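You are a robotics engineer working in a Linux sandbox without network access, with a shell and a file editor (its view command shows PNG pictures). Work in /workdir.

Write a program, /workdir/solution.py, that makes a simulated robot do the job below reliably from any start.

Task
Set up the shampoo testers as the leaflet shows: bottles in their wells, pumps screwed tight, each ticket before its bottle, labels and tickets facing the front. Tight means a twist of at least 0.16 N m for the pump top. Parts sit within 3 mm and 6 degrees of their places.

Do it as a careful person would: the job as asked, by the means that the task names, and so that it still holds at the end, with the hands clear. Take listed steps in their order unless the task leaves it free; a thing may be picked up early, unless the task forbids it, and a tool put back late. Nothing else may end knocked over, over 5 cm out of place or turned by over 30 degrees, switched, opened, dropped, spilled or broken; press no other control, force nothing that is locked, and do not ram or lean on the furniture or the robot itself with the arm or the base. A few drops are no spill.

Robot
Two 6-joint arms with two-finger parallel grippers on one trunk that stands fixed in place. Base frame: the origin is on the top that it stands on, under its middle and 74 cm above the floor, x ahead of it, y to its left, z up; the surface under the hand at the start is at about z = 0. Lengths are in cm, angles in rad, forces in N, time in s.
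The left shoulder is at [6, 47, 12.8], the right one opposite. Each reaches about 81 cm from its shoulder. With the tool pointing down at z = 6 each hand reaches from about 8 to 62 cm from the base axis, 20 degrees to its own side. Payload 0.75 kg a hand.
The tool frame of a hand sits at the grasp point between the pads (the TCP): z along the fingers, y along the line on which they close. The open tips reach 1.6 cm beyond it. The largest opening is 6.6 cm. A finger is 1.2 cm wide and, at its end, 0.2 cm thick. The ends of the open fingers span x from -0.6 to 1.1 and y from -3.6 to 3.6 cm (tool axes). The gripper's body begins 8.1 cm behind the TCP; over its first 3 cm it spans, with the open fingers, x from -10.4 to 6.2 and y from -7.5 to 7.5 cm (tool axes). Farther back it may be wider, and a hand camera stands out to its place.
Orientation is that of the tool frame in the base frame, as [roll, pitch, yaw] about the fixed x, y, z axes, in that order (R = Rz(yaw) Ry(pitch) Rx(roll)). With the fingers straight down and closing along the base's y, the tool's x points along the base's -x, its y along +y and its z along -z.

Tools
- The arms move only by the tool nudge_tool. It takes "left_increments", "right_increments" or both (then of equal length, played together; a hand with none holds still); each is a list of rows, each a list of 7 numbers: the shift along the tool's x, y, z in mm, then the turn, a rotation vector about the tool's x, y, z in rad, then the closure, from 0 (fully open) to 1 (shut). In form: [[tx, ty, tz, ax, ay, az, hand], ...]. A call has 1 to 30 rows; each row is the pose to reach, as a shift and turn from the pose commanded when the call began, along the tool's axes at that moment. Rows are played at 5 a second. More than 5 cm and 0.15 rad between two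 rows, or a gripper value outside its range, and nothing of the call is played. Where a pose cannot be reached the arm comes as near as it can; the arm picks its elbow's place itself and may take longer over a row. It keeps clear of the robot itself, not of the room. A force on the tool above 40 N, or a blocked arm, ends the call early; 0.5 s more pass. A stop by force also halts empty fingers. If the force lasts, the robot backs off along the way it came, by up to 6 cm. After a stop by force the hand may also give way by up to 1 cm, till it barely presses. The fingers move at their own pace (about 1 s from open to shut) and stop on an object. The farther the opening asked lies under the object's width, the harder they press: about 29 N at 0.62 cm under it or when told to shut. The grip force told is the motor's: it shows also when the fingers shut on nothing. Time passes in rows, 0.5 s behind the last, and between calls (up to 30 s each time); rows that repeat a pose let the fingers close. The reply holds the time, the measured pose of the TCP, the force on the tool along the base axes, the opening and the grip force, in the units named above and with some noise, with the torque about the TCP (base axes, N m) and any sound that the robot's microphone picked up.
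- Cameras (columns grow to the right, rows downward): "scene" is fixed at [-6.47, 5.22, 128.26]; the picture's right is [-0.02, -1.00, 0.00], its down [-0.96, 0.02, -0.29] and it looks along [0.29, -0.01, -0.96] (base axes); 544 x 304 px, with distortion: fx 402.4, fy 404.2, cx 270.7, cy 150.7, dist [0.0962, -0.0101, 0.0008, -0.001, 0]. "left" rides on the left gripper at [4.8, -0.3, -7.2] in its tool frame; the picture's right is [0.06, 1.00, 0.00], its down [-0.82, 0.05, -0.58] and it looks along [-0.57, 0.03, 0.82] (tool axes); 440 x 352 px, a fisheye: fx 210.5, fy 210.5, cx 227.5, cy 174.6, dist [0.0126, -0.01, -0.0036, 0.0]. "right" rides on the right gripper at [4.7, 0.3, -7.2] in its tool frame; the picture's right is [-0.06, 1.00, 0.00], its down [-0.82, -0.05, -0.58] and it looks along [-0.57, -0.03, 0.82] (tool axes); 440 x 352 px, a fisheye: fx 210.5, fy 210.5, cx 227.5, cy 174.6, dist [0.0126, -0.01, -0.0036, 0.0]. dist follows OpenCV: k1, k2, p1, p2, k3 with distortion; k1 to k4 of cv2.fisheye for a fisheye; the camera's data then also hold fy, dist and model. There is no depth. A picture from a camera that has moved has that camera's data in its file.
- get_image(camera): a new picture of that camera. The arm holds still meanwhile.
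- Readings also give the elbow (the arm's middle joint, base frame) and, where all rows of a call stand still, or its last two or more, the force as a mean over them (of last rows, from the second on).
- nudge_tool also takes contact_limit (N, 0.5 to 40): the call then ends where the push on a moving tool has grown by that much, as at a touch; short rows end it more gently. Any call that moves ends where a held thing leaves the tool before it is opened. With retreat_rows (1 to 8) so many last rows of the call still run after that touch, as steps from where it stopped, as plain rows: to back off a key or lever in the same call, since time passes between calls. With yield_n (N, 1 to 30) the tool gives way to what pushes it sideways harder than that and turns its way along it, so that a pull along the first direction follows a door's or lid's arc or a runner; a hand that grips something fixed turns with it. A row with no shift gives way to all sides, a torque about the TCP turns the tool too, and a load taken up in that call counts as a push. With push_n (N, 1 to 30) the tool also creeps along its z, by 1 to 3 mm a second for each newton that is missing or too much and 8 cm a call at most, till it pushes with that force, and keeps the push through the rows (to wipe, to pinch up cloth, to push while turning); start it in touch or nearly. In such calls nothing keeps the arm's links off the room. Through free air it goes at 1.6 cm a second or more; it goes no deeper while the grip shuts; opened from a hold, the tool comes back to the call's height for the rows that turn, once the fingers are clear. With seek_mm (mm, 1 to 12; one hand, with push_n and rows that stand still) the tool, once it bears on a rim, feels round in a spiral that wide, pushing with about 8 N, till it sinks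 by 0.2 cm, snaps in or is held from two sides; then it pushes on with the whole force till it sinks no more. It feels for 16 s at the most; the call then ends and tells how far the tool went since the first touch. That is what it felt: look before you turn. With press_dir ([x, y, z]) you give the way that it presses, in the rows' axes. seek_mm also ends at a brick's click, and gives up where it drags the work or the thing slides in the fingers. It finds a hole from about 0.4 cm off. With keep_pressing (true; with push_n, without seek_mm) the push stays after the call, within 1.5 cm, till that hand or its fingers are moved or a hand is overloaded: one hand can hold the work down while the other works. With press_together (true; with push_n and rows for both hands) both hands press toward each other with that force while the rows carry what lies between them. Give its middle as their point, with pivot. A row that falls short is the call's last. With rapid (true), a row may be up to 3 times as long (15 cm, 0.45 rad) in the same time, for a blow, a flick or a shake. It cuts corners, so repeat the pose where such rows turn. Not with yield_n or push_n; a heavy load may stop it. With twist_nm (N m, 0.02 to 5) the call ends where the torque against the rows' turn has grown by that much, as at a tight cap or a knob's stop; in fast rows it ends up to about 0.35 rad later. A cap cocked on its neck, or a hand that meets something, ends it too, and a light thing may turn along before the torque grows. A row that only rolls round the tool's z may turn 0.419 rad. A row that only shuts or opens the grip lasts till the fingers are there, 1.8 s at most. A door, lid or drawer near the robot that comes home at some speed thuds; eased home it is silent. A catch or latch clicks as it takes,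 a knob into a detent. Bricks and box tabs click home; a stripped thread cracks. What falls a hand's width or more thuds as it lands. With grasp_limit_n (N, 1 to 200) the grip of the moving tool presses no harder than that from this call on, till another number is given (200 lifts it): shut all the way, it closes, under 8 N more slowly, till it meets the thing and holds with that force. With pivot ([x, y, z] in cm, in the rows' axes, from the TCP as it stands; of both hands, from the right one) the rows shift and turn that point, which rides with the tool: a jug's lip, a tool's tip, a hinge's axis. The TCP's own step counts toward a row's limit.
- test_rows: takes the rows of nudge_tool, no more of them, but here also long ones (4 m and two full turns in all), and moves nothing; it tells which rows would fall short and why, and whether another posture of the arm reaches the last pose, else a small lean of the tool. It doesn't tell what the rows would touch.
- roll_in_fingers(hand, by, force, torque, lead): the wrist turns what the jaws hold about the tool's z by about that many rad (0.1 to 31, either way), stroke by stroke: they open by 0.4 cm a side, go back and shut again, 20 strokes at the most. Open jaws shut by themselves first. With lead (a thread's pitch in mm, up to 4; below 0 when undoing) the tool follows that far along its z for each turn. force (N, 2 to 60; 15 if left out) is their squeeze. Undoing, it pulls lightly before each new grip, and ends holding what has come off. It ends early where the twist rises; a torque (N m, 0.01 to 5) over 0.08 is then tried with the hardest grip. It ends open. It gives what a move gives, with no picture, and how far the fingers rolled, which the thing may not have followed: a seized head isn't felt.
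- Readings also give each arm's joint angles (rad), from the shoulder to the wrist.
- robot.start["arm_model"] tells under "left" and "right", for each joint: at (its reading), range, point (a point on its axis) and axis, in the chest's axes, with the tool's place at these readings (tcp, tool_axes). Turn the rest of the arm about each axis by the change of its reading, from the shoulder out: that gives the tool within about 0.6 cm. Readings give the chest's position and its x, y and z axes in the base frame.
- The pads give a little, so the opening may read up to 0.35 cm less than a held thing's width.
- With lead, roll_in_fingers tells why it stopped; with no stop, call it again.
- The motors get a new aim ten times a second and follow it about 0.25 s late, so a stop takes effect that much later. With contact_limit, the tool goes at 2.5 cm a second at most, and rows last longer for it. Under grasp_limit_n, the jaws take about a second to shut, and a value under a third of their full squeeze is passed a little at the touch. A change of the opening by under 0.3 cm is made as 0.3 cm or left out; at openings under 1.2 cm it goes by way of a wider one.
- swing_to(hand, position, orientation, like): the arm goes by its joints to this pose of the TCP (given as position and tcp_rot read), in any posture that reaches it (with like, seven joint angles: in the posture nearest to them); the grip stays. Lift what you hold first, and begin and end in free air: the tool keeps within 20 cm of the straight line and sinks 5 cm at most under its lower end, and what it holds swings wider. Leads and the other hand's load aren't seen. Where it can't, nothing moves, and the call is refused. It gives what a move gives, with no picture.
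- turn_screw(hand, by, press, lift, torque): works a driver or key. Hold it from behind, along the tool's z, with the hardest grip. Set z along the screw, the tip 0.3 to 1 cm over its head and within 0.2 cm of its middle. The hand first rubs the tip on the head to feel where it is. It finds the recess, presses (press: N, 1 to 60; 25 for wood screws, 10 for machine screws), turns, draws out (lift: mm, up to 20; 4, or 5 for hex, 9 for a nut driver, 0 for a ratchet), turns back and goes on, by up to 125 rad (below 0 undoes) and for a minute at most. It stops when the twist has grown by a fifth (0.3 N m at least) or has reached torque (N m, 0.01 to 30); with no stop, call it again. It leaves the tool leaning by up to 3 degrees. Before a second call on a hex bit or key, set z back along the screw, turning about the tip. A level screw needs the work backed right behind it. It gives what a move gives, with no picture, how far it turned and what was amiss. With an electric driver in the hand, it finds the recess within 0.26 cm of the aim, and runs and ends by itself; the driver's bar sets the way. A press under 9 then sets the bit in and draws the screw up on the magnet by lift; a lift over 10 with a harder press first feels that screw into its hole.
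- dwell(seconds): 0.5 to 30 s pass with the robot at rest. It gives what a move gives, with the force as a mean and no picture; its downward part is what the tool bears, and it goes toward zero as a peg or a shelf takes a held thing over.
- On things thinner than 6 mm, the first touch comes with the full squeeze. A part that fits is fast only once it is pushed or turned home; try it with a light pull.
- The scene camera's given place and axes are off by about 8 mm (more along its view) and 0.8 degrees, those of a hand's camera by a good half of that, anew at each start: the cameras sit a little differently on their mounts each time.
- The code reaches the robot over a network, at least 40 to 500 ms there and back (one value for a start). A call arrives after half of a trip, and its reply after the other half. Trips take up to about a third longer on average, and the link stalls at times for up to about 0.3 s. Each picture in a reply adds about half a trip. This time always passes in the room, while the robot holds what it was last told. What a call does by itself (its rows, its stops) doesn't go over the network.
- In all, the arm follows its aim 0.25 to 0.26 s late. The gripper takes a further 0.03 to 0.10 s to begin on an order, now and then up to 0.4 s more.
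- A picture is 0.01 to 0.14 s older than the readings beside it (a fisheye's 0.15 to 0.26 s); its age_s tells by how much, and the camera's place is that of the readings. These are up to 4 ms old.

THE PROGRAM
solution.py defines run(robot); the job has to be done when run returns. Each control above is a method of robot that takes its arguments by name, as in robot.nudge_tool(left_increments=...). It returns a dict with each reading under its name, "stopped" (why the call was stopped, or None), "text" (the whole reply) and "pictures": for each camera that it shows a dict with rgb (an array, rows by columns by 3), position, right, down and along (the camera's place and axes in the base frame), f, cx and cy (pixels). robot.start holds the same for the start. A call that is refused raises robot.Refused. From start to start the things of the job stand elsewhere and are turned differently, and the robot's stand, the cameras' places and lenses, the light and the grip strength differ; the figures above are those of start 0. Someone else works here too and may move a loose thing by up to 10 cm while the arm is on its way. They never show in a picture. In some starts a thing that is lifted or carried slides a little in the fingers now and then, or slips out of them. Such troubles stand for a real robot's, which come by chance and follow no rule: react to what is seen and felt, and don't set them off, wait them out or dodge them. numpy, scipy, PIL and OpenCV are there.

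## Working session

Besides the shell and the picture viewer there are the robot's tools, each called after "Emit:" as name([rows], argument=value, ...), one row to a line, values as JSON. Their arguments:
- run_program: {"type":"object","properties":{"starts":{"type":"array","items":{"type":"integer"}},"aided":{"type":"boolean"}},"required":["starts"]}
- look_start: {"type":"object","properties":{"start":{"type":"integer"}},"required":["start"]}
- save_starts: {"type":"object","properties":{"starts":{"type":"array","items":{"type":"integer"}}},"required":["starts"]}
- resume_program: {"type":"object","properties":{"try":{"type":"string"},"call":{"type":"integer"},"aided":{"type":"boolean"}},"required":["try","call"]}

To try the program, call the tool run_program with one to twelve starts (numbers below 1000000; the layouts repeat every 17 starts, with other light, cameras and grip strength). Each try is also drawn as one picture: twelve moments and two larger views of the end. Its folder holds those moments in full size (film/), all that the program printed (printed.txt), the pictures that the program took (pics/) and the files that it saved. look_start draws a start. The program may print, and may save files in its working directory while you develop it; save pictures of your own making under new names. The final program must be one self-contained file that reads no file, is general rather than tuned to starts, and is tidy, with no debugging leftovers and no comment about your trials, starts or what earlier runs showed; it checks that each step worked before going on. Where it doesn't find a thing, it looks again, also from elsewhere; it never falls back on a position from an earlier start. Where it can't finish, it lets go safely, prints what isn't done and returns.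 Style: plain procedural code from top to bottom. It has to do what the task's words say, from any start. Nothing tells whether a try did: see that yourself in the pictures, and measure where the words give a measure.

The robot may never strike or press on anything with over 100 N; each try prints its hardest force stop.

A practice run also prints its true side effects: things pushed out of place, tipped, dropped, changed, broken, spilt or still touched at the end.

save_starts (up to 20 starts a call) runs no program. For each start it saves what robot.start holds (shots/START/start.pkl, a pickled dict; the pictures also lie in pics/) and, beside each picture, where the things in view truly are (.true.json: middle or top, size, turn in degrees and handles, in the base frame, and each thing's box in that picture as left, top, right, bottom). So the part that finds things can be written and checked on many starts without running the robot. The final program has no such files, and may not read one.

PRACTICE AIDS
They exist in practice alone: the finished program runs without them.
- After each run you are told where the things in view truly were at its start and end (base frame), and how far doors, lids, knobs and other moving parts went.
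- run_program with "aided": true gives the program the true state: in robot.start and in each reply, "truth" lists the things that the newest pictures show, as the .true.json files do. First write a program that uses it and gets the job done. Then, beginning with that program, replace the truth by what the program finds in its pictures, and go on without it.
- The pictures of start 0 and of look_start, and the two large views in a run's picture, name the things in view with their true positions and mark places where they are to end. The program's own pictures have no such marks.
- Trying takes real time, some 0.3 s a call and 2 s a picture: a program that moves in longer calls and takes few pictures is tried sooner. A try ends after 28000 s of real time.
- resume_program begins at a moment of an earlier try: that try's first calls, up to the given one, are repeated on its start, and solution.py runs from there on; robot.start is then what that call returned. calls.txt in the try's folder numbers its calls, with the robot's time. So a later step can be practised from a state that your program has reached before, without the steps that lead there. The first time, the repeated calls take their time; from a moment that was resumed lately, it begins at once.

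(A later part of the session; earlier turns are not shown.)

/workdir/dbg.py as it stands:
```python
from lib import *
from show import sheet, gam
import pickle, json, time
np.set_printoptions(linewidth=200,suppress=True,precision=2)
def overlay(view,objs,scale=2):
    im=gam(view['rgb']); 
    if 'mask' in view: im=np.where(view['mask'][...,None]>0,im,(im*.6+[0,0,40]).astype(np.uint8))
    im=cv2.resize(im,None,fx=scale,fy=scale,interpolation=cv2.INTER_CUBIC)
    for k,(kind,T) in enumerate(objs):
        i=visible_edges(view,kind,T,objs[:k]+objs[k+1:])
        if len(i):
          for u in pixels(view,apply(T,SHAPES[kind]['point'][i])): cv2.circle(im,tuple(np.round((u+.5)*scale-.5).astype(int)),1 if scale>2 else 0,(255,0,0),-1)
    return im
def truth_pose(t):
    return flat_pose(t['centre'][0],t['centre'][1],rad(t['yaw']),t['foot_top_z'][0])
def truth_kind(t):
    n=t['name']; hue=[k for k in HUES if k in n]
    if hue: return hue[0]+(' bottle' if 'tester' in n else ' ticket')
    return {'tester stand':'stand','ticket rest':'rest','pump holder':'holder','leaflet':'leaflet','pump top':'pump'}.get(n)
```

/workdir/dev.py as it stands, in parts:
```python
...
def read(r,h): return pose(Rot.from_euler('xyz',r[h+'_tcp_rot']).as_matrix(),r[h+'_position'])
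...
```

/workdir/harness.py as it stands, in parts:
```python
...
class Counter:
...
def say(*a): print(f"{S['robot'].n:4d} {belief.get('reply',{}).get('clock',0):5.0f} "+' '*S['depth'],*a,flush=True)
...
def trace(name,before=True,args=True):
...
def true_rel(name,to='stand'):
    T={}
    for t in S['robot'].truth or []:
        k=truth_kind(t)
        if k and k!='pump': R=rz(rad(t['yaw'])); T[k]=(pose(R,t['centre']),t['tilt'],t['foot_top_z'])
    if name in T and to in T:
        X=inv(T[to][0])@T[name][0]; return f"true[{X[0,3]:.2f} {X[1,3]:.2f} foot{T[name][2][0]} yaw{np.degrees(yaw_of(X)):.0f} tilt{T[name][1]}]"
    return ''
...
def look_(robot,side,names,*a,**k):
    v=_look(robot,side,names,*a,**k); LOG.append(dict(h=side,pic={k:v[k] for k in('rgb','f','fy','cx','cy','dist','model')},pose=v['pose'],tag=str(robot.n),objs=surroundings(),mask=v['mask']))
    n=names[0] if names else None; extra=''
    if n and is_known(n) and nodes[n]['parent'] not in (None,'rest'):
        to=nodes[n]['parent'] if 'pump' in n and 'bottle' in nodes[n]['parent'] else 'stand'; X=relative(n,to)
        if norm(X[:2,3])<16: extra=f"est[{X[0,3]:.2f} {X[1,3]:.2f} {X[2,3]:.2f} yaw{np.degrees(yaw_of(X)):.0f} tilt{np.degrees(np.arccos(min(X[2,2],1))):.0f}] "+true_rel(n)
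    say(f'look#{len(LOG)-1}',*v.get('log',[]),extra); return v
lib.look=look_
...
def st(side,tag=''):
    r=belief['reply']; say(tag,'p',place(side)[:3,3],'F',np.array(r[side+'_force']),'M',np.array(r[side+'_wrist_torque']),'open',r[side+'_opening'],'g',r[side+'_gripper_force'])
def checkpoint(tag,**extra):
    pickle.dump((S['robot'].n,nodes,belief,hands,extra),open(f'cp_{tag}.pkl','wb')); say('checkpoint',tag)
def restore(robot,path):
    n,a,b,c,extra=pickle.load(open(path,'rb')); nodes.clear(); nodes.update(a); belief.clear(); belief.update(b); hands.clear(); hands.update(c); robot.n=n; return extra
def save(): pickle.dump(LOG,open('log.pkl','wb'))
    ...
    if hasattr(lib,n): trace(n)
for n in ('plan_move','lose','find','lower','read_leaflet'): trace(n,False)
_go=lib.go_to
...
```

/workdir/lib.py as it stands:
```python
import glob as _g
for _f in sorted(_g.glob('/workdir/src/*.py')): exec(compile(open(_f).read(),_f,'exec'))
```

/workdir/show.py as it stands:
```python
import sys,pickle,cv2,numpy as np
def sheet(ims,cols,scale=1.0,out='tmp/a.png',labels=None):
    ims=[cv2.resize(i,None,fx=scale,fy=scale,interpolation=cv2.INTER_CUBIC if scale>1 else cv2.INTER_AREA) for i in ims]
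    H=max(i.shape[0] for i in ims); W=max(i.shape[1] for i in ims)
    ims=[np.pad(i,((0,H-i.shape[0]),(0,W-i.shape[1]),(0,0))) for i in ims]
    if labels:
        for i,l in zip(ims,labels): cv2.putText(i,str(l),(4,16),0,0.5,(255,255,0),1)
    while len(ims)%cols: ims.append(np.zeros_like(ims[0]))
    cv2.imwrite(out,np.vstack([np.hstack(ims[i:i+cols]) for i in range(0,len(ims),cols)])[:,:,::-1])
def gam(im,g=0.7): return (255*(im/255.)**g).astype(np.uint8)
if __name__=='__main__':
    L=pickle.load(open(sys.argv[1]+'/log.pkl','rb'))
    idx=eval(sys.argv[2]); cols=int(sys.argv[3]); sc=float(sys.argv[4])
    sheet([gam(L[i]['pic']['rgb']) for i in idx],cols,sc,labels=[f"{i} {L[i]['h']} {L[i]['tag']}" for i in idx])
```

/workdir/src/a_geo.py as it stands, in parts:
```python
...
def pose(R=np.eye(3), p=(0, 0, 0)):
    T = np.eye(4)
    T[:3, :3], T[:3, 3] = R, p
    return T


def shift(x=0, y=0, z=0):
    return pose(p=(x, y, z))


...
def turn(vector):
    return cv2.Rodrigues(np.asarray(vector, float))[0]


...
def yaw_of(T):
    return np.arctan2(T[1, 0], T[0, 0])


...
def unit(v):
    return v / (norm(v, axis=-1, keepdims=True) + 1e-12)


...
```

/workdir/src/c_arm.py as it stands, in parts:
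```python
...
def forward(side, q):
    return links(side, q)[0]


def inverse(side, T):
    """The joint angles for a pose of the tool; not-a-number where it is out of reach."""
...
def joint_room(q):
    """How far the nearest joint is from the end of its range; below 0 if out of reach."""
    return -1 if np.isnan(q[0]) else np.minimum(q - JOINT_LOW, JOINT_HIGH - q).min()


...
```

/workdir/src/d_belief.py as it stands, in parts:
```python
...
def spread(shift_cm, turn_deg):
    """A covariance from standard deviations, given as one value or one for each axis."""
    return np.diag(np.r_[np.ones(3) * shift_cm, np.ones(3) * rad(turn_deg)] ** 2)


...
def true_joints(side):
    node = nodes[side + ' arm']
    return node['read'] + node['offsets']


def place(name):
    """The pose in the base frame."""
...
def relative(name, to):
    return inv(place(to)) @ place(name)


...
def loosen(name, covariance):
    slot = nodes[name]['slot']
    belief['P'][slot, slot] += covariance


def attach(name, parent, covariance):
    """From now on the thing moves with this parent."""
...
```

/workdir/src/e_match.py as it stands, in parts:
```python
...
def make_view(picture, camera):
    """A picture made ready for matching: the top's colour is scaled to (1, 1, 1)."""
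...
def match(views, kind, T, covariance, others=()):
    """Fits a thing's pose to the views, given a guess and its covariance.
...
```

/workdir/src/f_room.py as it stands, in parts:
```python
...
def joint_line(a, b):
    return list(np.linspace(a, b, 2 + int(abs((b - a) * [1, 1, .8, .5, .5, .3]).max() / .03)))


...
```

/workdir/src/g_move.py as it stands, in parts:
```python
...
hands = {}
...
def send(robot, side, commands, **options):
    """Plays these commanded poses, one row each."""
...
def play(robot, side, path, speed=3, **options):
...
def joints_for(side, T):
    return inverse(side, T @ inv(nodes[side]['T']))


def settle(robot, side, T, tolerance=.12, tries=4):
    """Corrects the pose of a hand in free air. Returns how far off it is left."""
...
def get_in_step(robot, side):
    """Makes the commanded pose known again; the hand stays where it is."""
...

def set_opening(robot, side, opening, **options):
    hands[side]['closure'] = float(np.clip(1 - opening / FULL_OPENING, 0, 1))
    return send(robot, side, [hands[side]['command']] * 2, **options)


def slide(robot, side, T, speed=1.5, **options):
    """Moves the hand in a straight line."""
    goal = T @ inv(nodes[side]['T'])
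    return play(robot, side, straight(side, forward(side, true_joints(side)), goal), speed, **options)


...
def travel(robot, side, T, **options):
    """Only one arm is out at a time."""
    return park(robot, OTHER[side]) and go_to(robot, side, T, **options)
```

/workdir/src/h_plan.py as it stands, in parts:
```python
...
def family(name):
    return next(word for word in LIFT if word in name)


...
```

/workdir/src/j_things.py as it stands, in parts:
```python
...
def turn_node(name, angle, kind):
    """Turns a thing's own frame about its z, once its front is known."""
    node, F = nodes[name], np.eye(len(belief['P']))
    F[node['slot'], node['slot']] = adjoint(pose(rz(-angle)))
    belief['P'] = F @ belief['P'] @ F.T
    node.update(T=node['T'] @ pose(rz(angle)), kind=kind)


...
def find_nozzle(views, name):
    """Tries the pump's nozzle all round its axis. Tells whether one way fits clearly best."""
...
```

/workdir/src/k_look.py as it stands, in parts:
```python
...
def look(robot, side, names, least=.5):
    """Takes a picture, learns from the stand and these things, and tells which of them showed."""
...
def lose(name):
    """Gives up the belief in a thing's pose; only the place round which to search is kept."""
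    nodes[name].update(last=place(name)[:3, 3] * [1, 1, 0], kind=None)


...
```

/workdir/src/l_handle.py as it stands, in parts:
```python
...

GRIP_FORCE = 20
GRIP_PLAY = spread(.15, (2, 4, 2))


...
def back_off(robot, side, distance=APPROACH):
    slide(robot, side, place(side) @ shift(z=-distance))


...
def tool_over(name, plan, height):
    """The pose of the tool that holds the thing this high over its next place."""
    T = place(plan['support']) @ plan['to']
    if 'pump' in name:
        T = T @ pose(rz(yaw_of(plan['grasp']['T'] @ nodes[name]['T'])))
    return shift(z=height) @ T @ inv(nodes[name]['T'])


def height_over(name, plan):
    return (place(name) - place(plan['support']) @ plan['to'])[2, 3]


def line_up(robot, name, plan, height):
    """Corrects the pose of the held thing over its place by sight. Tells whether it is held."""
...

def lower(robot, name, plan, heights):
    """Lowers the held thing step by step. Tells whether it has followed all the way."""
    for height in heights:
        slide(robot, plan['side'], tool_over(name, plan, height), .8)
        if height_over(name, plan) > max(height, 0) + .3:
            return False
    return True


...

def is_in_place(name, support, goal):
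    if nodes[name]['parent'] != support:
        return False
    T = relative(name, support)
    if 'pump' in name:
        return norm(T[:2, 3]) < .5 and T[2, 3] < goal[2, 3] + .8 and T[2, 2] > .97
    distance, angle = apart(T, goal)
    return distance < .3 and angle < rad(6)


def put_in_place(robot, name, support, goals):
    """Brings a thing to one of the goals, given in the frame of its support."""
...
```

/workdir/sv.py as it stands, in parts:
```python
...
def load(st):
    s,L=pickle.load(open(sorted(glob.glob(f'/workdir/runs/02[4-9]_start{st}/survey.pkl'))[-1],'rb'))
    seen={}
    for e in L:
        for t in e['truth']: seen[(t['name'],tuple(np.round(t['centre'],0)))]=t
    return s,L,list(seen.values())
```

```bash
cd /workdir; cp -r src tmp/src_ctx3; python - <<'E'
import re
p='src/l_handle.py'; s=open(p).read()
a=s.index('def lower('); b=s.index('def is_in_place')
s=s[:a]+'''def lower(robot, name, plan, height):
    """Lowers the held thing, aiming a little deeper. Tells whether it has come down that far."""
    slide(robot, plan['side'], tool_over(name, plan, height - .4), .7)
    return height_over(name, plan) < height + .45


def feel_in(robot, side):
    """Lets the held thing feel for its hole while pressing lightly downwards."""
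    relax(robot, side)
    down = place(side)[:3, :3].T @ [0, 0, -1]
    send(robot, side, [hands[side]['command']] * 3, push_n=6, seek_mm=3, press_dir=down.tolist())
    get_in_step(robot, side)


def put_down(robot, name, plan):
    side, kind = plan['side'], family(name)
    entry = ENTRY[kind] if plan['support'] else LIFT[kind]
    upright = kind == 'bottle' and place(name)[2, 2] > .9
    if not travel(robot, side, tool_over(name, plan, entry), upright=upright):
        return False
    line_up(robot, name, plan, entry - .4)
    if kind == 'pump' and plan['support']:
        lower(robot, name, plan, 3.2)
        line_up(robot, name, plan, 2.8)
    if plan['support'] and not lower(robot, name, plan, INSIDE[kind]):
        feel_in(robot, side)
    lower(robot, name, plan, 0)
    relax(robot, side)
    set_opening(robot, side, plan['grasp']['opening'])
    attach(name, plan['support'], spread(.15, 2))
    back_off(robot, side)
    if not look(robot, side, [name])['found']:
        lose(name)
    return True


'''+s[b:]
s=s.replace("GRIP_FORCE = 20\n","GRIP_FORCE = 20\nINSIDE = {'bottle': 1.7, 'ticket': .9, 'pump': 1.2}\n")
open(p,'w').write(s)
p='src/g_move.py'; s=open(p).read()
s=s.replace('''def set_opening(''','''def relax(robot, side):
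    """Takes the strain off a hand that presses on something."""
    hands[side]['way'] = np.zeros(6)
    play(robot, side, [true_joints(side)] * 2)


def set_opening(''')
open(p,'w').write(s)
E
cat > src/m_screw.py <<'E'


# ---------------------------------------------------------------- screwing the pumps on
# The fingers take the collar from above, with the nozzle between them. Turns count clockwise.

SEATED, PITCH, THREAD = 9.8, .3, 4 * np.pi
COLLAR_GRIP, OVER_NOZZLE, SCREW_OPENING = 2.3, 3.4, 4.8
ROLL_RANGE = 2.7
TIGHT = .22


def over_pump(side, pump, height, roll):
    """The tool on the pump's axis with this roll of the wrist; it leans if it has to."""
    point = place(pump)[:3, 3] + [0, 0, COLLAR_GRIP + height]
    axis = unit(np.cross([0, 0, 1], SHOULDER[side] - point))
    for lean in rad(np.arange(0, 16, .5)):
        q = joints_for(side, pose(turn(lean * axis) @ DOWN, point))
        q[5] = MIRROR[side] * roll
        if joint_room(q) > .02:
            break
    return forward(side, q) @ nodes[side]['T']


def grip_roll(side, pump, way):
    """The roll that has the nozzle between the fingers and leaves most room to turn this way."""
    nozzle = (inv(over_pump(side, pump, 0, 0)) @ place(pump))[:2, 1]
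    along = np.arctan2(nozzle[1], nozzle[0])
    return way * ((way * along + ROLL_RANGE + .15) % np.pi - ROLL_RANGE - .15).clip(-ROLL_RANGE)


def see_pump(robot, side, pump):
    """Looks at a pump on its bottle. Returns how far it has turned more than was believed."""
    bottle = nodes[pump]['parent']
    before, nodes[pump]['kind'] = relative(pump, bottle), 'pump axis'
    view = look(robot, side, [bottle, pump], .45)
    find_nozzle([view], pump)
    nodes[pump]['kind'] = 'pump'
    return -yaw_of(inv(before) @ relative(pump, bottle))


def roll_hand(robot, side, angle, speed):
    """Turns the hand about its own axis, following the thread. Tells whether the twist rose."""
    T = forward(side, true_joints(side))
    path = [inverse(side, shift(z=-PITCH * max(a, 0) / 2 / np.pi) @ T @ pose(rz(a)))
            for a in np.linspace(0, angle, 12)]
    return bool(play(robot, side, path, speed, twist_nm=TIGHT)['stopped'])


def stroke(robot, side, pump, briskly, gently=0):
    """Grips the collar and turns it by up to these angles. Returns the turn and if it stopped."""
    way = np.sign(briskly + gently)
    roll = grip_roll(side, pump, way)
    play(robot, side, joint_line(true_joints(side),
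                                 joints_for(side, over_pump(side, pump, OVER_NOZZLE, roll))), 4)
    look(robot, side, [nodes[pump]['parent'], pump], .45)
    slide(robot, side, over_pump(side, pump, 0, roll), 1)
    settle(robot, side, over_pump(side, pump, 0, roll), .15)
    set_opening(robot, side, 0, grasp_limit_n=200)
    room = min(ROLL_RANGE - way * roll, 3.4)
    stopped = bool(briskly) and roll_hand(robot, side, np.clip(briskly, -room, room), 4.2)
    room = ROLL_RANGE - MIRROR[side] * true_joints(side)[5]
    if gently and not stopped and briskly < 3.4 and room > .7:
        stopped = roll_hand(robot, side, min(gently, room), 1.5)
    turned_by = MIRROR[side] * true_joints(side)[5] - roll
    relax(robot, side)
    set_opening(robot, side, SCREW_OPENING)
    turn_node(pump, -turned_by, 'pump')
    loosen(pump, spread((.05, .05, .3), 1))
    loosen(nodes[pump]['parent'], spread((.1, .1, FIXED), (.5, .5, 4)))
    slide(robot, side, over_pump(side, pump, OVER_NOZZLE, roll + turned_by))
    return turned_by + see_pump(robot, side, pump), stopped


def tighten(robot, pump):
    """Screws a seated pump on until the twist rises at the end of its thread."""
    side = min(MIRROR, key=lambda s: norm(SHOULDER[s] - place(pump)[:3, 3]))
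    set_opening(robot, side, SCREW_OPENING)
    if not travel(robot, side, over_pump(side, pump, OVER_NOZZLE, 0)):
        return False
    see_pump(robot, side, pump)
    for _ in range(3):
        back = (.15 - yaw_of(nodes[pump]['T'])) % (2 * np.pi) - .15
        if back > .15:
            stroke(robot, side, pump, -back)
    total = 0
    for _ in range(9):
        turned_by, stopped = stroke(robot, side, pump, max(THREAD - .6 - total, 0), 1.2)
        total += turned_by
        if stopped and total > THREAD - 1:
            return True
    return False
E
python - <<'E'
p='/workdir/harness.py'; s=open(p).read()
s=s.replace("for n in ('plan_move','lose','find','lower','read_leaflet'): trace(n,False)","""for n in ('plan_move','lose','find','read_leaflet'): trace(n,False)
_lower=lib.lower
def lower_(robot,name,plan,h):
    r=_lower(robot,name,plan,h); say(f'lower {h} ->',r,f'{height_over(name,plan):.2f}','Fz',belief['reply'][plan['side']+'_force'][2]); return r
lib.lower=lower_
_roll=lib.roll_hand
def roll_(robot,side,angle,speed):
    q=true_joints(side)[5]; r=_roll(robot,side,angle,speed); st(side,f'roll {angle:.2f} did {MIRROR[side]*(true_joints(side)[5]-q):.2f} {r}'); return r
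lib.roll_hand=roll_
_stroke=lib.stroke
def stroke_(robot,side,pump,*a):
    r=_stroke(robot,side,pump,*a); T=nodes[pump]['T']; say('stroke',*[f'{x:.2f}' for x in a],'->',f'{r[0]:.2f}',r[1],'rel',T[:3,3],f'yaw{np.degrees(yaw_of(T)):.0f}','nz',np.array(belief['nz']),true_pump(pump)); return r
lib.stroke=stroke_
def true_pump(name):
    p=place(name)[:3,3]; c=[t for t in S['robot'].truth or [] if truth_kind(t)=='pump' and norm(np.array(t['centre'][:2])-p[:2])<2.5]
    s=[t for t in S['robot'].truth or [] if truth_kind(t)=='stand']
    return f"true[yaw{(c[0]['yaw']-s[0]['yaw']+180)%360-180:.0f} top{c[0]['foot_top_z'][1]} tilt{c[0]['tilt']}]" if c and s else ''""")
s=s.replace("true_rel(n)\n","true_rel(n)\n")
open(p,'w').write(s)
E
cat > solution.py <<'E'
import sys; sys.path.insert(0,'/workdir')
from harness import *
def run(robot):
    robot=Counter(robot)
    try:
        order=restore(robot,'/workdir/runs/028_start17/cp_bottles.pkl')['order']
        for p,h in zip(PUMPS,order):
            ok=lib.put_in_place(robot,p,h+' bottle',[shift(z=SEATED)@pose(rz(a)) for a in rad(np.arange(0,360,15))])
            checkpoint('seated'+p[-1],order=order)
            if ok: say(lib.tighten(robot,p))
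            break
    finally: save()
E
python -c "import harness"; tail -3 runs/028_start17/calls.txt | cut -c1-200; sed -n 278,281p runs/028_start17/calls.txt | cut -c1-150
```

```text
379 660.5 s nudge_tool
380 661.8 s dwell
381 662.0 s get_image
278 508.9 s dwell
279 509.1 s get_image
280 511.9 s nudge_tool
281 515.7 s nudge_tool
```

Emit:
resume_program(try="028_start17", call=279, aided=true)

```text
start 17: the program ran to its end; ended at 931 s after 226 calls; force stops 0; side effects: none; picture: runs/029_start17/film.png
truly, at the start (base frame, cm): tester stand middle [40.1, -0.7, 1.7], turned -93.0 degrees; wild fig tester middle [33.3, 19.0, 5.3], turned -68.0 degrees; wild fig ticket middle [28.6, -0.1, 3.1], turned -93.0 degrees; olive leaf tester middle [46.2, 30.6, 5.3], turned -146.0 degrees; olive leaf ticket middle [28.2, -7.5, 3.1], turned -93.0 degrees; almond tester middle [23.0, 23.1, 5.3], turned 60.0 degrees; almond ticket middle [29.1, 7.4, 3.1], turned -93.0 degrees; pump top middle [23.0, 3.6, 1.3], turned -50.0 degrees; pump top middle [22.5, -19.7, 1.3], turned -175.0 degrees; pump top middle [29.2, -15.6, 0.8], turned 51.0 degrees; ticket rest middle [28.6, -0.1, 1.1], turned -93.0 degrees; pump holder middle [39.7, -24.3, 4.9], turned -93.0 degrees; leaflet middle [61.2, 10.6, 13.3], turned -92.0 degrees; lane divider middle [36.5, 42.0, 5.9], turned 0.0 degrees; divider rest middle [36.5, 42.0, 1.5], turned 0.0 degrees
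truly, at the end (base frame, cm): tester stand middle [40.1, -0.7, 1.7], turned -93.0 degrees; wild fig tester middle [42.3, 6.5, 6.3], turned -93.0 degrees; wild fig ticket middle [28.7, 0.0, 3.1], turned -93.0 degrees; olive leaf tester middle [42.0, -1.0, 6.1], turned -93.0 degrees; olive leaf ticket middle [28.3, -7.5, 3.1], turned -93.0 degrees; almond tester middle [41.4, -10.2, 6.1], turned -94.0 degrees; almond ticket middle [29.1, 7.5, 3.1], turned -93.0 degrees; pump top middle [23.0, 3.6, 1.3], turned -50.0 degrees; pump top middle [22.5, -19.7, 1.2], turned -175.0 degrees; pump top middle [41.5, 5.0, 7.5], turned -70.0 degrees; ticket rest middle [28.7, 0.0, 1.1], turned -93.0 degrees; leaflet middle [61.2, 10.6, 13.3], turned -92.0 degrees; pump holder middle [39.7, -24.3, 4.9], turned -93.0 degrees; lane divider middle [36.5, 42.0, 5.9], turned 0.0 degrees; divider rest middle [36.5, 42.0, 1.5], turned 0.0 degrees
 1.3 -1.3 -1.8] M [-0.02 -0.05  0.02] open 0.0 g 25.5
 460   842   look#28 stand:78/191 fig bott:47/57~0.5,15 pump 1:49/42~1.7,3 est[-9.18 1.44 0.96 yaw-3 tilt16] true[-7.31 1.82 foot1.0 yaw-0 tilt44]
 460   842   stroke 0.00 1.20 -> 1.22 False rel [ 0.46 -0.26 11.65] yaw-85 nz [0.33 0.32] true[yaw40 top13.3 tilt44]
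 463   851   look#29 stand:96/149 fig bott:7/34! pump 1:28/35! est[-9.18 1.44 0.96 yaw-3 tilt16] true[-7.31 1.82 foot1.0 yaw-0 tilt44]
 467   863   roll 1.20 did 1.20 False p [41.76  4.57 14.47] F [ 5.3 -6.5  1.3] M [0.   0.06 0.07] open 0.0 g 24.0
 472   869   look#30 stand:77/215 fig bott:4/24! pump 1:31/34! est[-9.18 1.44 0.96 yaw-3 tilt16] true[-7.31 1.92 foot0.9 yaw-4 tilt44]
 472   869   stroke 0.00 1.20 -> 1.20 False rel [ 0.46 -0.26 11.65] yaw-154 nz [0.34 0.31] true[yaw37 top13.3 tilt44]
 475   872   look#31 stand:80/221 fig bott:10/25! pump 1:39/48! est[-9.18 1.44 0.96 yaw-3 tilt16] true[-7.31 1.92 foot0.9 yaw-4 tilt44]
 478   883   roll 1.20 did 1.20 False p [41.65  4.89 13.36] F [-1.5  1.3  0. ] M [0.07 0.   0.08] open 0.0 g 26.0
 483   889   look#32 stand:85/208 fig bott:10/30! pump 1:33/41! est[-9.18 1.44 0.96 yaw-3 tilt16] true[-7.31 1.92 foot0.9 yaw-4 tilt44]
 483   889   stroke 0.00 1.20 -> 1.20 False rel [ 0.46 -0.26 11.65] yaw138 nz [0.39 0.37] true[yaw37 top13.3 tilt44]
 486   892   look#33 stand:85/212 fig bott:16/29! pump 1:26/52! est[-9.18 1.44 0.96 yaw-3 tilt16] true[-7.31 1.92 foot0.9 yaw-4 tilt44]
 489   903   roll 1.20 did 1.20 False p [41.63  4.52 14.56] F [ 4.9 -6.8  1.7] M [0.02 0.05 0.02] open 0.0 g 25.8
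 494   909   look#34 stand:80/233 fig bott:58/35~0.2,7 pump 1:82/36~1.5,5 est[-9.35 1.27 1.05 yaw-2 tilt26] true[-7.31 1.92 foot0.9 yaw-4 tilt44]
 494   909   stroke 0.00 1.20 -> 1.23 False rel [ 0.7  -0.15 10.12] yaw67 nz [0.39 0.31] true[yaw37 top13.3 tilt44]
 497   918   look#35 stand:92/194 fig bott:45/30~0.2,5 pump 1:66/47~0.2,10 est[-9.42 1.44 1.24 yaw-7 tilt29] true[-7.31 1.92 foot0.9 yaw-4 tilt44]
 500   922   STOP nudge_tool stopped in row 7 (left hand): the torque grew by the amount asked; the commanded pose is now the measured one
 500   925   roll 1.20 did 0.22 True p [41.41  3.01 11.58] F [ 1.9 -1.1  0.2] M [0.04 0.11 0.  ] open 3.4 g 32.8
 505   930   look#36 stand:87/202 fig bott:53/24 pump 1:92/34 est[-9.40 1.43 1.25 yaw-5 tilt29] true[-7.31 1.82 foot1.0 yaw-0 tilt44]
 505   930   stroke 0.00 1.20 -> 0.22 True rel [ 0.43 -0.16 10.08] yaw49 nz [0.31 0.29] true[yaw23 top13.2 tilt44]
 505   930  True
```

```bash
cd /workdir; cut -c1-210 runs/029_start17/printed.txt | head -64
```

```text
 279   509  put_in_place pump 1 fig bottle
 279   509   plan_move pump 1 -> <right tilt90 w0.9 c4.4 [ 12. -12.]> 
 279   509   pick_up pump 1 <right tilt90 w0.9 c4.4 [ 12. -12.]>
 283   518    look#0 stand:63/96! pump 1:75/81 
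 287   523    look#1 stand:36/73! pump 1:74/70 
 293   531    look#2 stand:43/78! pump 1:89/34~0.3,2 
 293   531   put_down pump 1 <right tilt90 w0.9 c4.4 [ 12. -12.]>
 296   539    look#3 pump 1:34/35! 
 300   544    settle 0.30 [-0.18  0.13 -0.19]
 302   545    look#4 pump 1:38/34! 
 305   549    lower 0 -> True -0.11 Fz 13.6
 310   555    look#5 pump 1:71/85~0.3,14 
 310   555   plan_move pump 1 -> <left tilt80 w3.1 c1.6 final> 
 310   555   pick_up pump 1 <left tilt80 w3.1 c1.6 final>
 315   569    look#6 pump 1:79/103~0.2,5 
 318   575    settle 0.83 [-0.3   0.76  0.14]
 320   576    look#7 pump 1:80/97 
 323   581    settle 0.52 [-0.28  0.19  0.4 ]
 327   586    look#8 pump 1:52/53~0.3,3 
 327   586   put_down pump 1 <left tilt80 w3.1 c1.6 final>
 331   598    look#9 pump 1:80/48 fig bott:0/0! est[-9.23 2.59 21.74 yaw146 tilt1] 
 335   605    settle 1.47 [-1.37  0.52 -0.02]
 337   606    look#10 pump 1:78/48 fig bott:0/0! est[-9.24 2.43 21.54 yaw147 tilt3] 
 341   612    settle 0.29 [-0.25  0.12  0.08]
 342   615    lower 3.2 -> True 3.07 Fz 1.5
 344   617    look#11 stand:0/0! pump 1:78/32 fig bott:71/36~0.2,1 est[-9.44 2.07 13.86 yaw147 tilt1] 
 349   622    look#12 stand:0/0! pump 1:81/27 fig bott:69/38 est[-9.44 1.88 13.34 yaw148 tilt1] 
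 354   629    lower 1.2 -> True 0.84 Fz 1.8
 355   631    lower 0 -> True 0.01 Fz 5.1
 360   637    look#13 stand:63/36! pump 1:63/38~0.2,2 est[-0.13 -0.07 9.82 yaw147 tilt2] 
 360   637  checkpoint seated1
 360   637  tighten pump 1
 365   648   look#14 stand:95/210 fig bott:75/24 pump 1:92/34~0.2,1 est[-9.43 1.82 0.85 yaw1 tilt0] true[-9.42 2.01 foot0.8 yaw-0 tilt0]
 368   652   look#15 stand:93/241 fig bott:80/30 pump 1:79/48 est[-9.42 1.81 0.87 yaw1 tilt0] true[-9.42 2.01 foot0.8 yaw-0 tilt0]
 375   661   STOP nudge_tool stopped in row 5 (left hand): the torque grew by the amount asked; the commanded pose is now the measured one
 375   664   roll -2.48 did -0.37 True p [42.46  8.55 13.14] F [-0.6  0.2 -1.1] M [-0.06 -0.15  0.05] open 2.96 g 33.3
 380   669   look#16 stand:89/271 fig bott:64/56 pump 1:76/27 est[-9.48 1.76 0.89 yaw-0 tilt1] true[-9.51 1.90 foot0.8 yaw-0 tilt0]
 380   669   stroke -3.69 -> -0.37 True rel [-0.   -0.03  9.94] yaw171 nz [0.35 0.23] true[yaw-114 top14.0 tilt0]
 383   678   look#17 stand:80/299 fig bott:79/27 pump 1:64/41 est[-9.50 1.74 0.88 yaw0 tilt1] true[-9.51 1.90 foot0.8 yaw-0 tilt0]
 388   688   settle 3.97 [-1.61  2.53 -2.6 ]
 390   699   roll -3.31 did -3.30 False p [41.15  7.76 12.81] F [-5.3  3.4  2.6] M [ 0.06 -0.09 -0.12] open 0.0 g 23.9
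 395   705   look#18 stand:88/253 fig bott:79/32~0.0,2 pump 1:83/35~0.2,0 est[-9.49 1.70 0.90 yaw-2 tilt0] true[-9.41 1.91 foot0.8 yaw-4 tilt0]
 395   705   stroke -3.31 -> -3.30 False rel [ 0.02 -0.03 10.  ] yaw-0 nz [0.36 0.35] true[yaw-140 top13.9 tilt0]
 398   709   look#19 stand:90/262 fig bott:82/33 pump 1:65/41 est[-9.49 1.67 0.91 yaw-2 tilt1] true[-9.41 1.91 foot0.8 yaw-4 tilt0]
 403   717   settle 0.40 [0.03 0.11 0.38]
 405   726   roll 3.40 did 3.39 False p [42.21  8.59 13.26] F [ 4.1 -3.3 -0.8] M [0.1  0.1  0.07] open 2.91 g 33.0
 410   732   look#20 stand:71/261 fig bott:37/31! pump 1:27/35! est[-9.49 1.67 0.91 yaw-2 tilt1] true[-9.41 1.91 foot2.7 yaw-16 tilt10]
 410   732   stroke 11.97 1.20 -> 3.40 False rel [ 0.02 -0.03 10.01] yaw165 nz [0.35 0.32] true[yaw16 top16.3 tilt10]
 413   741   look#21 stand:88/256 fig bott:20/30! pump 1:18/50! est[-9.49 1.67 0.91 yaw-2 tilt1] true[-7.31 1.82 foot1.0 yaw-0 tilt44]
 417   752   roll 3.15 did 3.15 False p [42.11  8.58 13.57] F [-0.9  1.6 -1.1] M [-0.05 -0.07  0.01] open 0.0 g 25.8
 422   758   look#22 stand:76/261 fig bott:21/29! pump 1:24/33! est[-9.49 1.67 0.91 yaw-2 tilt1] true[-7.31 1.82 foot1.0 yaw-0 tilt44]
 422   758   stroke 8.57 1.20 -> 3.15 False rel [ 0.02 -0.03 10.01] yaw-15 nz [0.29 0.28] 
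 425   767   look#23 stand:88/257 fig bott:21/30! pump 1:22/40! est[-9.49 1.67 0.91 yaw-2 tilt1] true[-7.31 1.82 foot1.0 yaw-0 tilt44]
 430   780   roll 3.14 did 3.14 False p [42.24  8.76 13.07] F [ 4.1 -4.6 -0.1] M [ 0.01 -0.02  0.04] open 0.0 g 25.3
 435   786   look#24 stand:73/261 fig bott:28/30! pump 1:21/34! est[-9.49 1.67 0.91 yaw-2 tilt1] true[-7.31 1.82 foot1.0 yaw-0 tilt44]
 435   786   stroke 5.42 1.20 -> 3.14 False rel [ 0.02 -0.03 10.01] yaw165 nz [0.32 0.32] 
 438   794   look#25 stand:86/257 fig bott:25/30! pump 1:27/50! est[-9.49 1.67 0.91 yaw-2 tilt1] true[-7.31 1.82 foot1.0 yaw-0 tilt44]
 441   804   roll 2.28 did 2.28 False p [42.07  8.62 13.29] F [ 1.9 -2.7 -0.5] M [-0.05  0.01  0.05] open 0.0 g 26.3
 442   809   roll 0.87 did 0.86 False p [41.97  8.7  13.2 ] F [ 4.2 -3.2 -0.1] M [0.   0.03 0.09] open 0.0 g 25.7
 447   815   look#26 stand:76/262 fig bott:27/30! pump 1:28/33! est[-9.49 1.67 0.91 yaw-2 tilt1] true[-7.31 1.82 foot1.0 yaw-0 tilt44]
 447   815   stroke 2.28 1.20 -> 3.14 False rel [ 0.02 -0.03 10.01] yaw-15 nz [0.4 0.3] 
 450   823   look#27 stand:88/255 fig bott:25/30! pump 1:28/40! est[-9.49 1.67 0.91 yaw-2 tilt1] true[-7.31 1.82 foot1.0 yaw-0 tilt44]
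 455   836   roll 1.20 did 1.20 False p [42.07  8.58 13.17] F [ 1.3 -1.3 -1.8] M [-0.02 -0.05  0.02] open 0.0 g 25.5
 460   842   look#28 stand:78/191 fig bott:47/57~0.5,15 pump 1:49/42~1.7,3 est[-9.18 1.44 0.96 yaw-3 tilt16] true[-7.31 1.82 foot1.0 yaw-0 tilt44]
```

View /workdir/runs/029_start17/film.png

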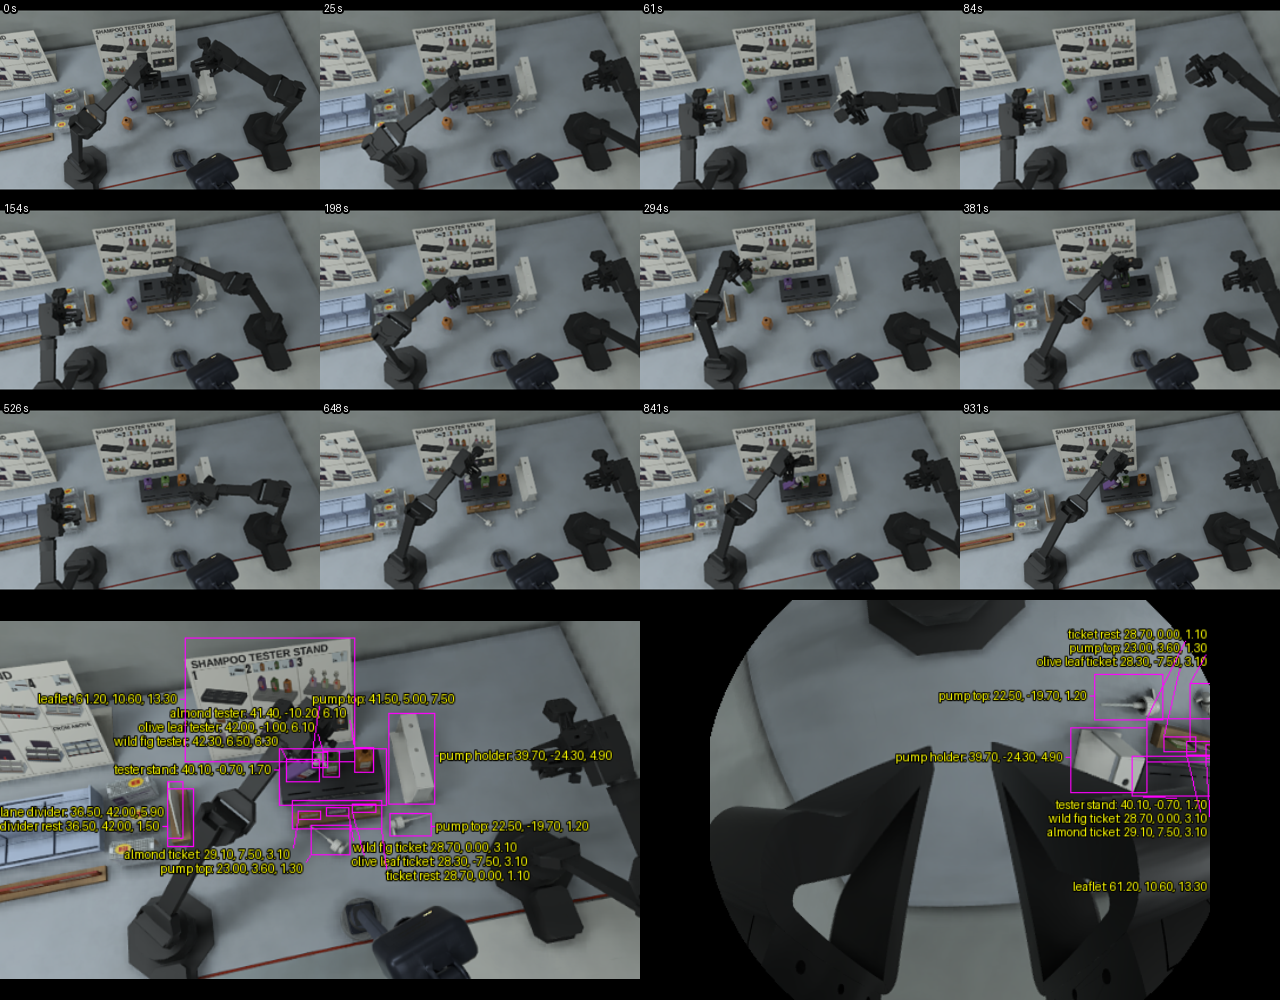

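```bash
cd /workdir; cat showlog.py; python showlog.py 029_start17 "[13,14,15,16,17,18,19,20,21]" 3 1
```

```text
from dbg import *
import sys
L=pickle.load(open(sys.argv[1]+'/log.pkl','rb')); idx=eval(sys.argv[2]); cols=int(sys.argv[3]); sc=float(sys.argv[4])
crop=eval(sys.argv[5]) if len(sys.argv)>5 else None
ims=[]
for i in idx:
    e=L[i]; v=dict(e['pic'],pose=e['pose'],mask=np.ones_like(e['mask'])); im=overlay(v,e['objs'] if len(sys.argv)<7 else [],sc)
    if crop: im=im[int(crop[1]*sc):int(crop[3]*sc),int(crop[0]*sc):int(crop[2]*sc)].copy()
    ims.append(im)
sheet(ims,cols,1,labels=[f"{i} {L[i]['h']} {L[i]['tag']}" for i in idx])Traceback (most recent call last):
  File "/workdir/showlog.py", line 3, in <module>
    L=pickle.load(open(sys.argv[1]+'/log.pkl','rb')); idx=eval(sys.argv[2]); cols=int(sys.argv[3]); sc=float(sys.argv[4])
                  ~~~~^^^^^^^^^^^^^^^^^^^^^^^^^^^^^
FileNotFoundError: [Errno 2] No such file or directory: '029_start17/log.pkl'
```

View /workdir/tmp/a.png

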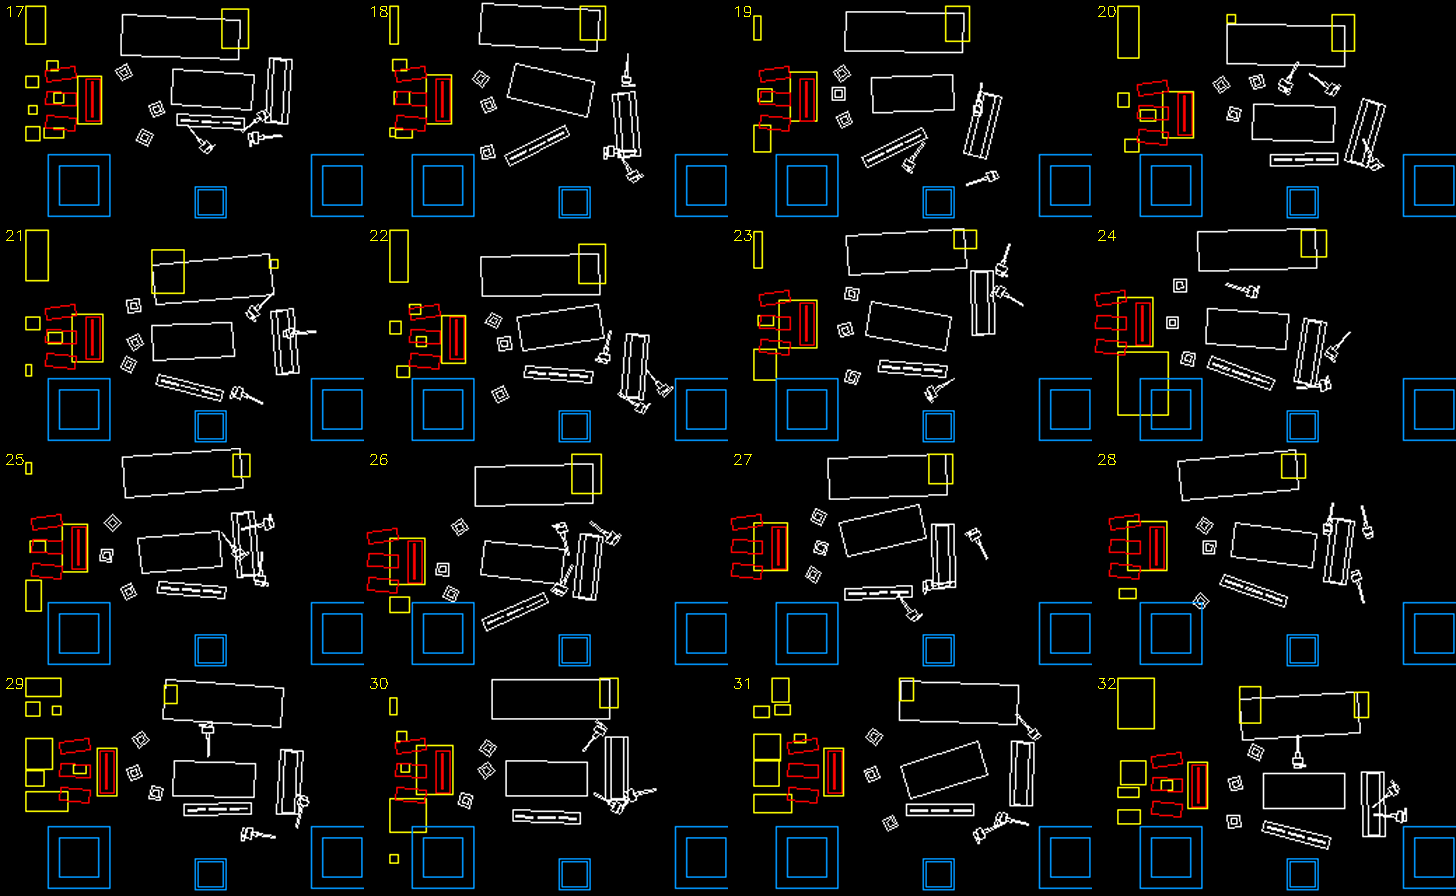

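```bash
cd /workdir; python showlog.py runs/029_start17 "[13,14,15,16,17,18,19,20,21]" 3 1.1
```

```text
(no output)
```

View /workdir/tmp/a.png

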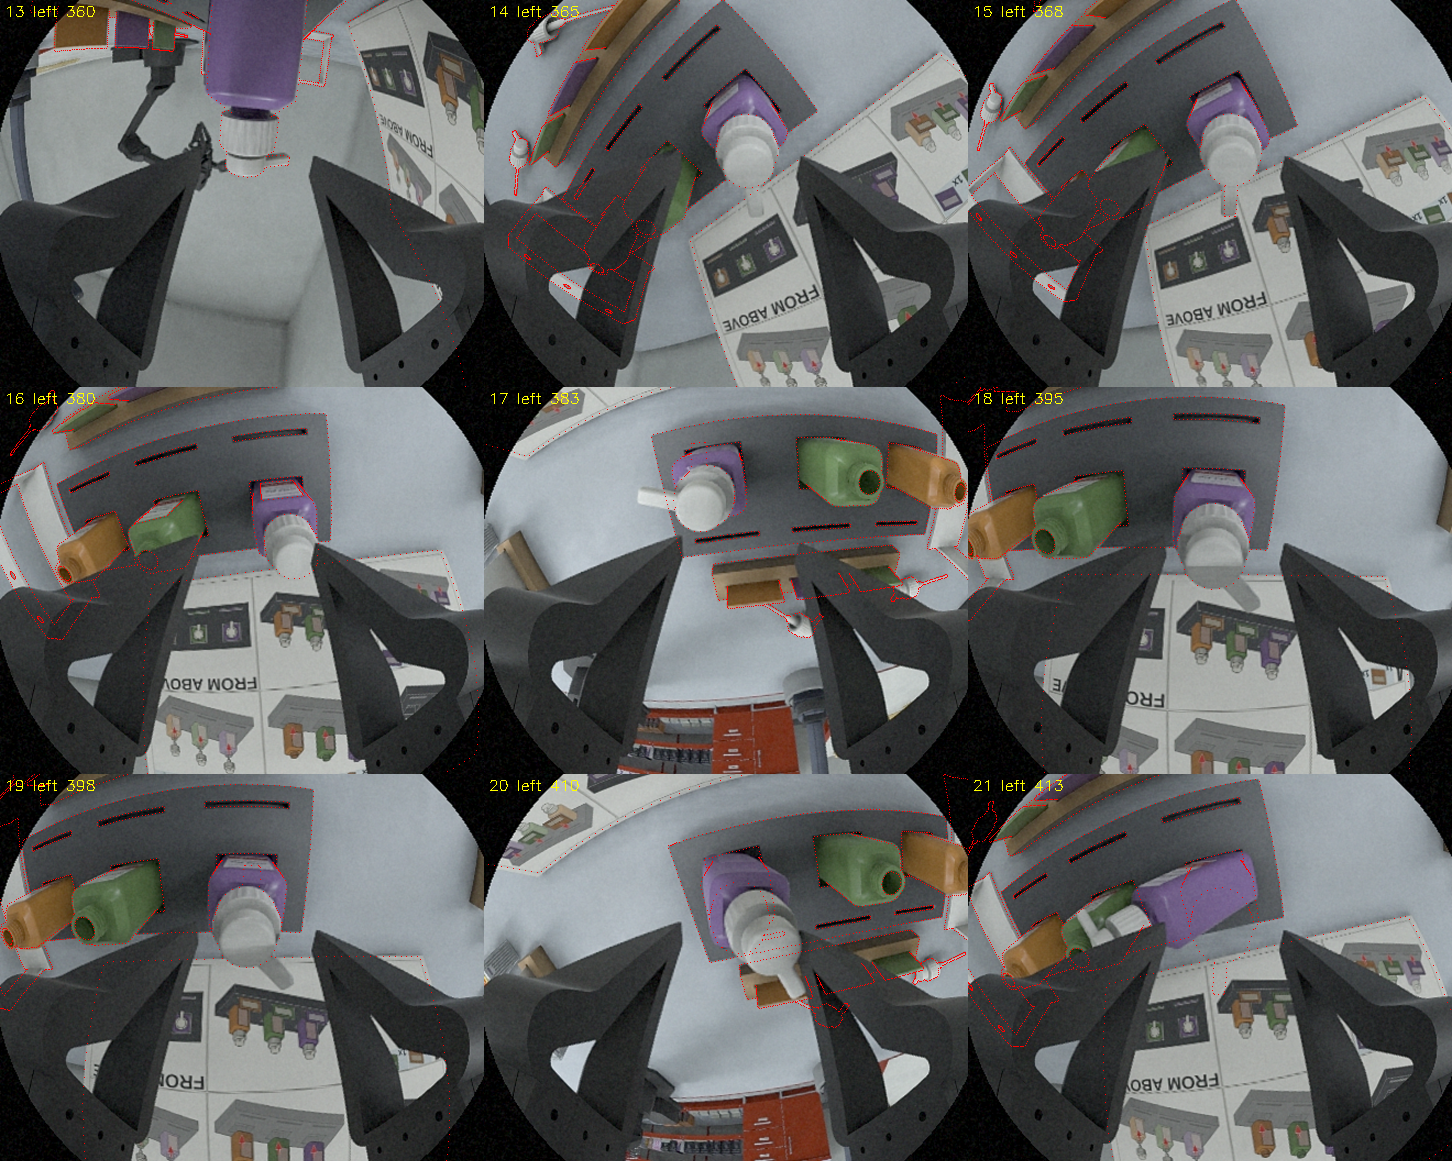

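```bash
cd /workdir; cat dbg.py | head -40; cat > t23.py <<'E'
from harness import *
for cp in ('runs/028_start17/cp_explored.pkl','runs/028_start17/cp_bottles.pkl','runs/029_start17/cp_seated1.pkl'):
    n,a,b,c,extra=pickle.load(open(cp,'rb')); print(cp,{s:(c[s]['bias']*1000).round() for s in c})
L=pickle.load(open('runs/029_start17/log.pkl','rb'))
nodes.update(a); belief.update(b)
def view_of(e):
    fp=lib.free_pixels; lib.free_pixels=lambda v,c:e['mask']; pl=lib.place; lib.place=lambda n:e['pose']
    try: return make_view(e['pic'],e['h'])
    finally: lib.free_pixels=fp; lib.place=pl
if __name__=='__main__':
  for i in (14,15,16,17,18,19):
    v=view_of(L[i]); T=[T for k,T in L[i]['objs'] if 'pump' in k and T[2,3]>7][0]; others=[(k,X) for k,X in L[i]['objs'] if X is not T]
    rolls=np.arange(0,360,15)
    fits=[match([v],'nozzle',T@pose(rz(rad(r))),spread(.06,(.5,.5,6)),others+[('pump axis',T)]) for r in rolls]
    print(i,' '.join(f"{r}:{f['quality']*100:.0f}/{f['amount']:.0f}" for r,f in zip(rolls,fits)))
E
python t23.py
```

```text
from lib import *
from show import sheet, gam
import pickle, json, time
np.set_printoptions(linewidth=200,suppress=True,precision=2)
def overlay(view,objs,scale=2):
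    im=gam(view['rgb']); 
    if 'mask' in view: im=np.where(view['mask'][...,None]>0,im,(im*.6+[0,0,40]).astype(np.uint8))
    im=cv2.resize(im,None,fx=scale,fy=scale,interpolation=cv2.INTER_CUBIC)
    for k,(kind,T) in enumerate(objs):
        i=visible_edges(view,kind,T,objs[:k]+objs[k+1:])
        if len(i):
          for u in pixels(view,apply(T,SHAPES[kind]['point'][i])): cv2.circle(im,tuple(np.round((u+.5)*scale-.5).astype(int)),1 if scale>2 else 0,(255,0,0),-1)
    return im
def truth_pose(t):
    return flat_pose(t['centre'][0],t['centre'][1],rad(t['yaw']),t['foot_top_z'][0])
def truth_kind(t):
    n=t['name']; hue=[k for k in HUES if k in n]
    if hue: return hue[0]+(' bottle' if 'tester' in n else ' ticket')
    return {'tester stand':'stand','ticket rest':'rest','pump holder':'holder','leaflet':'leaflet','pump top':'pump'}.get(n)
runs/028_start17/cp_explored.pkl {'left': array([0., 0., 0., 0., 0., 0.]), 'right': array([0., 0., 0., 0., 0., 0.])}
runs/028_start17/cp_bottles.pkl {'left': array([ 42.,   4., -20.,  21.,  15.,  14.]), 'right': array([  1.,   0., -11.,   3.,   4.,  -4.])}
runs/029_start17/cp_seated1.pkl {'left': array([39., -1., 17., 26., -9., -3.]), 'right': array([ 1., -2., -0.,  1., -3., -0.])}
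14 0:26/16 15:43/16 30:41/16 45:22/13 60:0/0 75:40/8 90:32/12 105:28/17 120:26/17 135:31/17 150:32/17 165:26/17 180:31/17 195:25/17 210:29/17 225:18/17 240:36/13 255:21/13 270:30/17 285:35/16 300:39/17 315:22/17 330:16/16 345:44/16
15 0:60/16 15:61/16 30:41/16 45:5/16 60:28/11 75:0/0 90:40/12 105:28/17 120:32/17 135:28/17 150:33/17 165:38/17 180:45/17 195:33/17 210:29/17 225:24/17 240:30/17 255:18/14 270:45/14 285:50/17 300:45/16 315:30/17 330:34/16 345:41/16
16 0:35/15 15:32/14 30:0/0 45:0/0 60:0/0 75:0/0 90:0/0 105:13/10 120:22/11 135:28/15 150:31/17 165:25/17 180:26/17 195:22/17 210:32/17 225:28/17 240:35/17 255:24/16 270:55/18 285:50/17 300:33/17 315:20/16 330:20/15 345:23/15
17 0:31/17 15:32/17 30:22/17 45:29/17 60:67/17 75:90/17 90:88/17 105:56/17 120:27/11 135:28/10 150:0/0 165:19/16 180:35/16 195:48/16 210:44/16 225:20/16 240:34/16 255:11/17 270:21/17 285:32/16 300:29/16 315:33/16 330:36/16 345:28/16
18 0:33/17 15:19/17 30:24/17 45:26/17 60:54/15 75:39/14 90:0/0 105:0/0 120:0/0 135:16/16 150:42/16 165:33/16 180:45/16 195:30/16 210:54/16 225:47/16 240:42/16 255:20/15 270:32/10 285:36/10 300:18/17 315:40/17 330:34/17 345:42/17
19 0:42/17 15:33/17 30:30/17 45:30/17 60:31/16 75:39/15 90:0/0 105:0/0 120:21/10 135:17/16 150:25/16 165:25/16 180:23/16 195:26/16 210:36/16 225:40/16 240:26/16 255:23/11 270:41/11 285:34/12 300:25/17 315:37/17 330:45/17 345:37/17
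```

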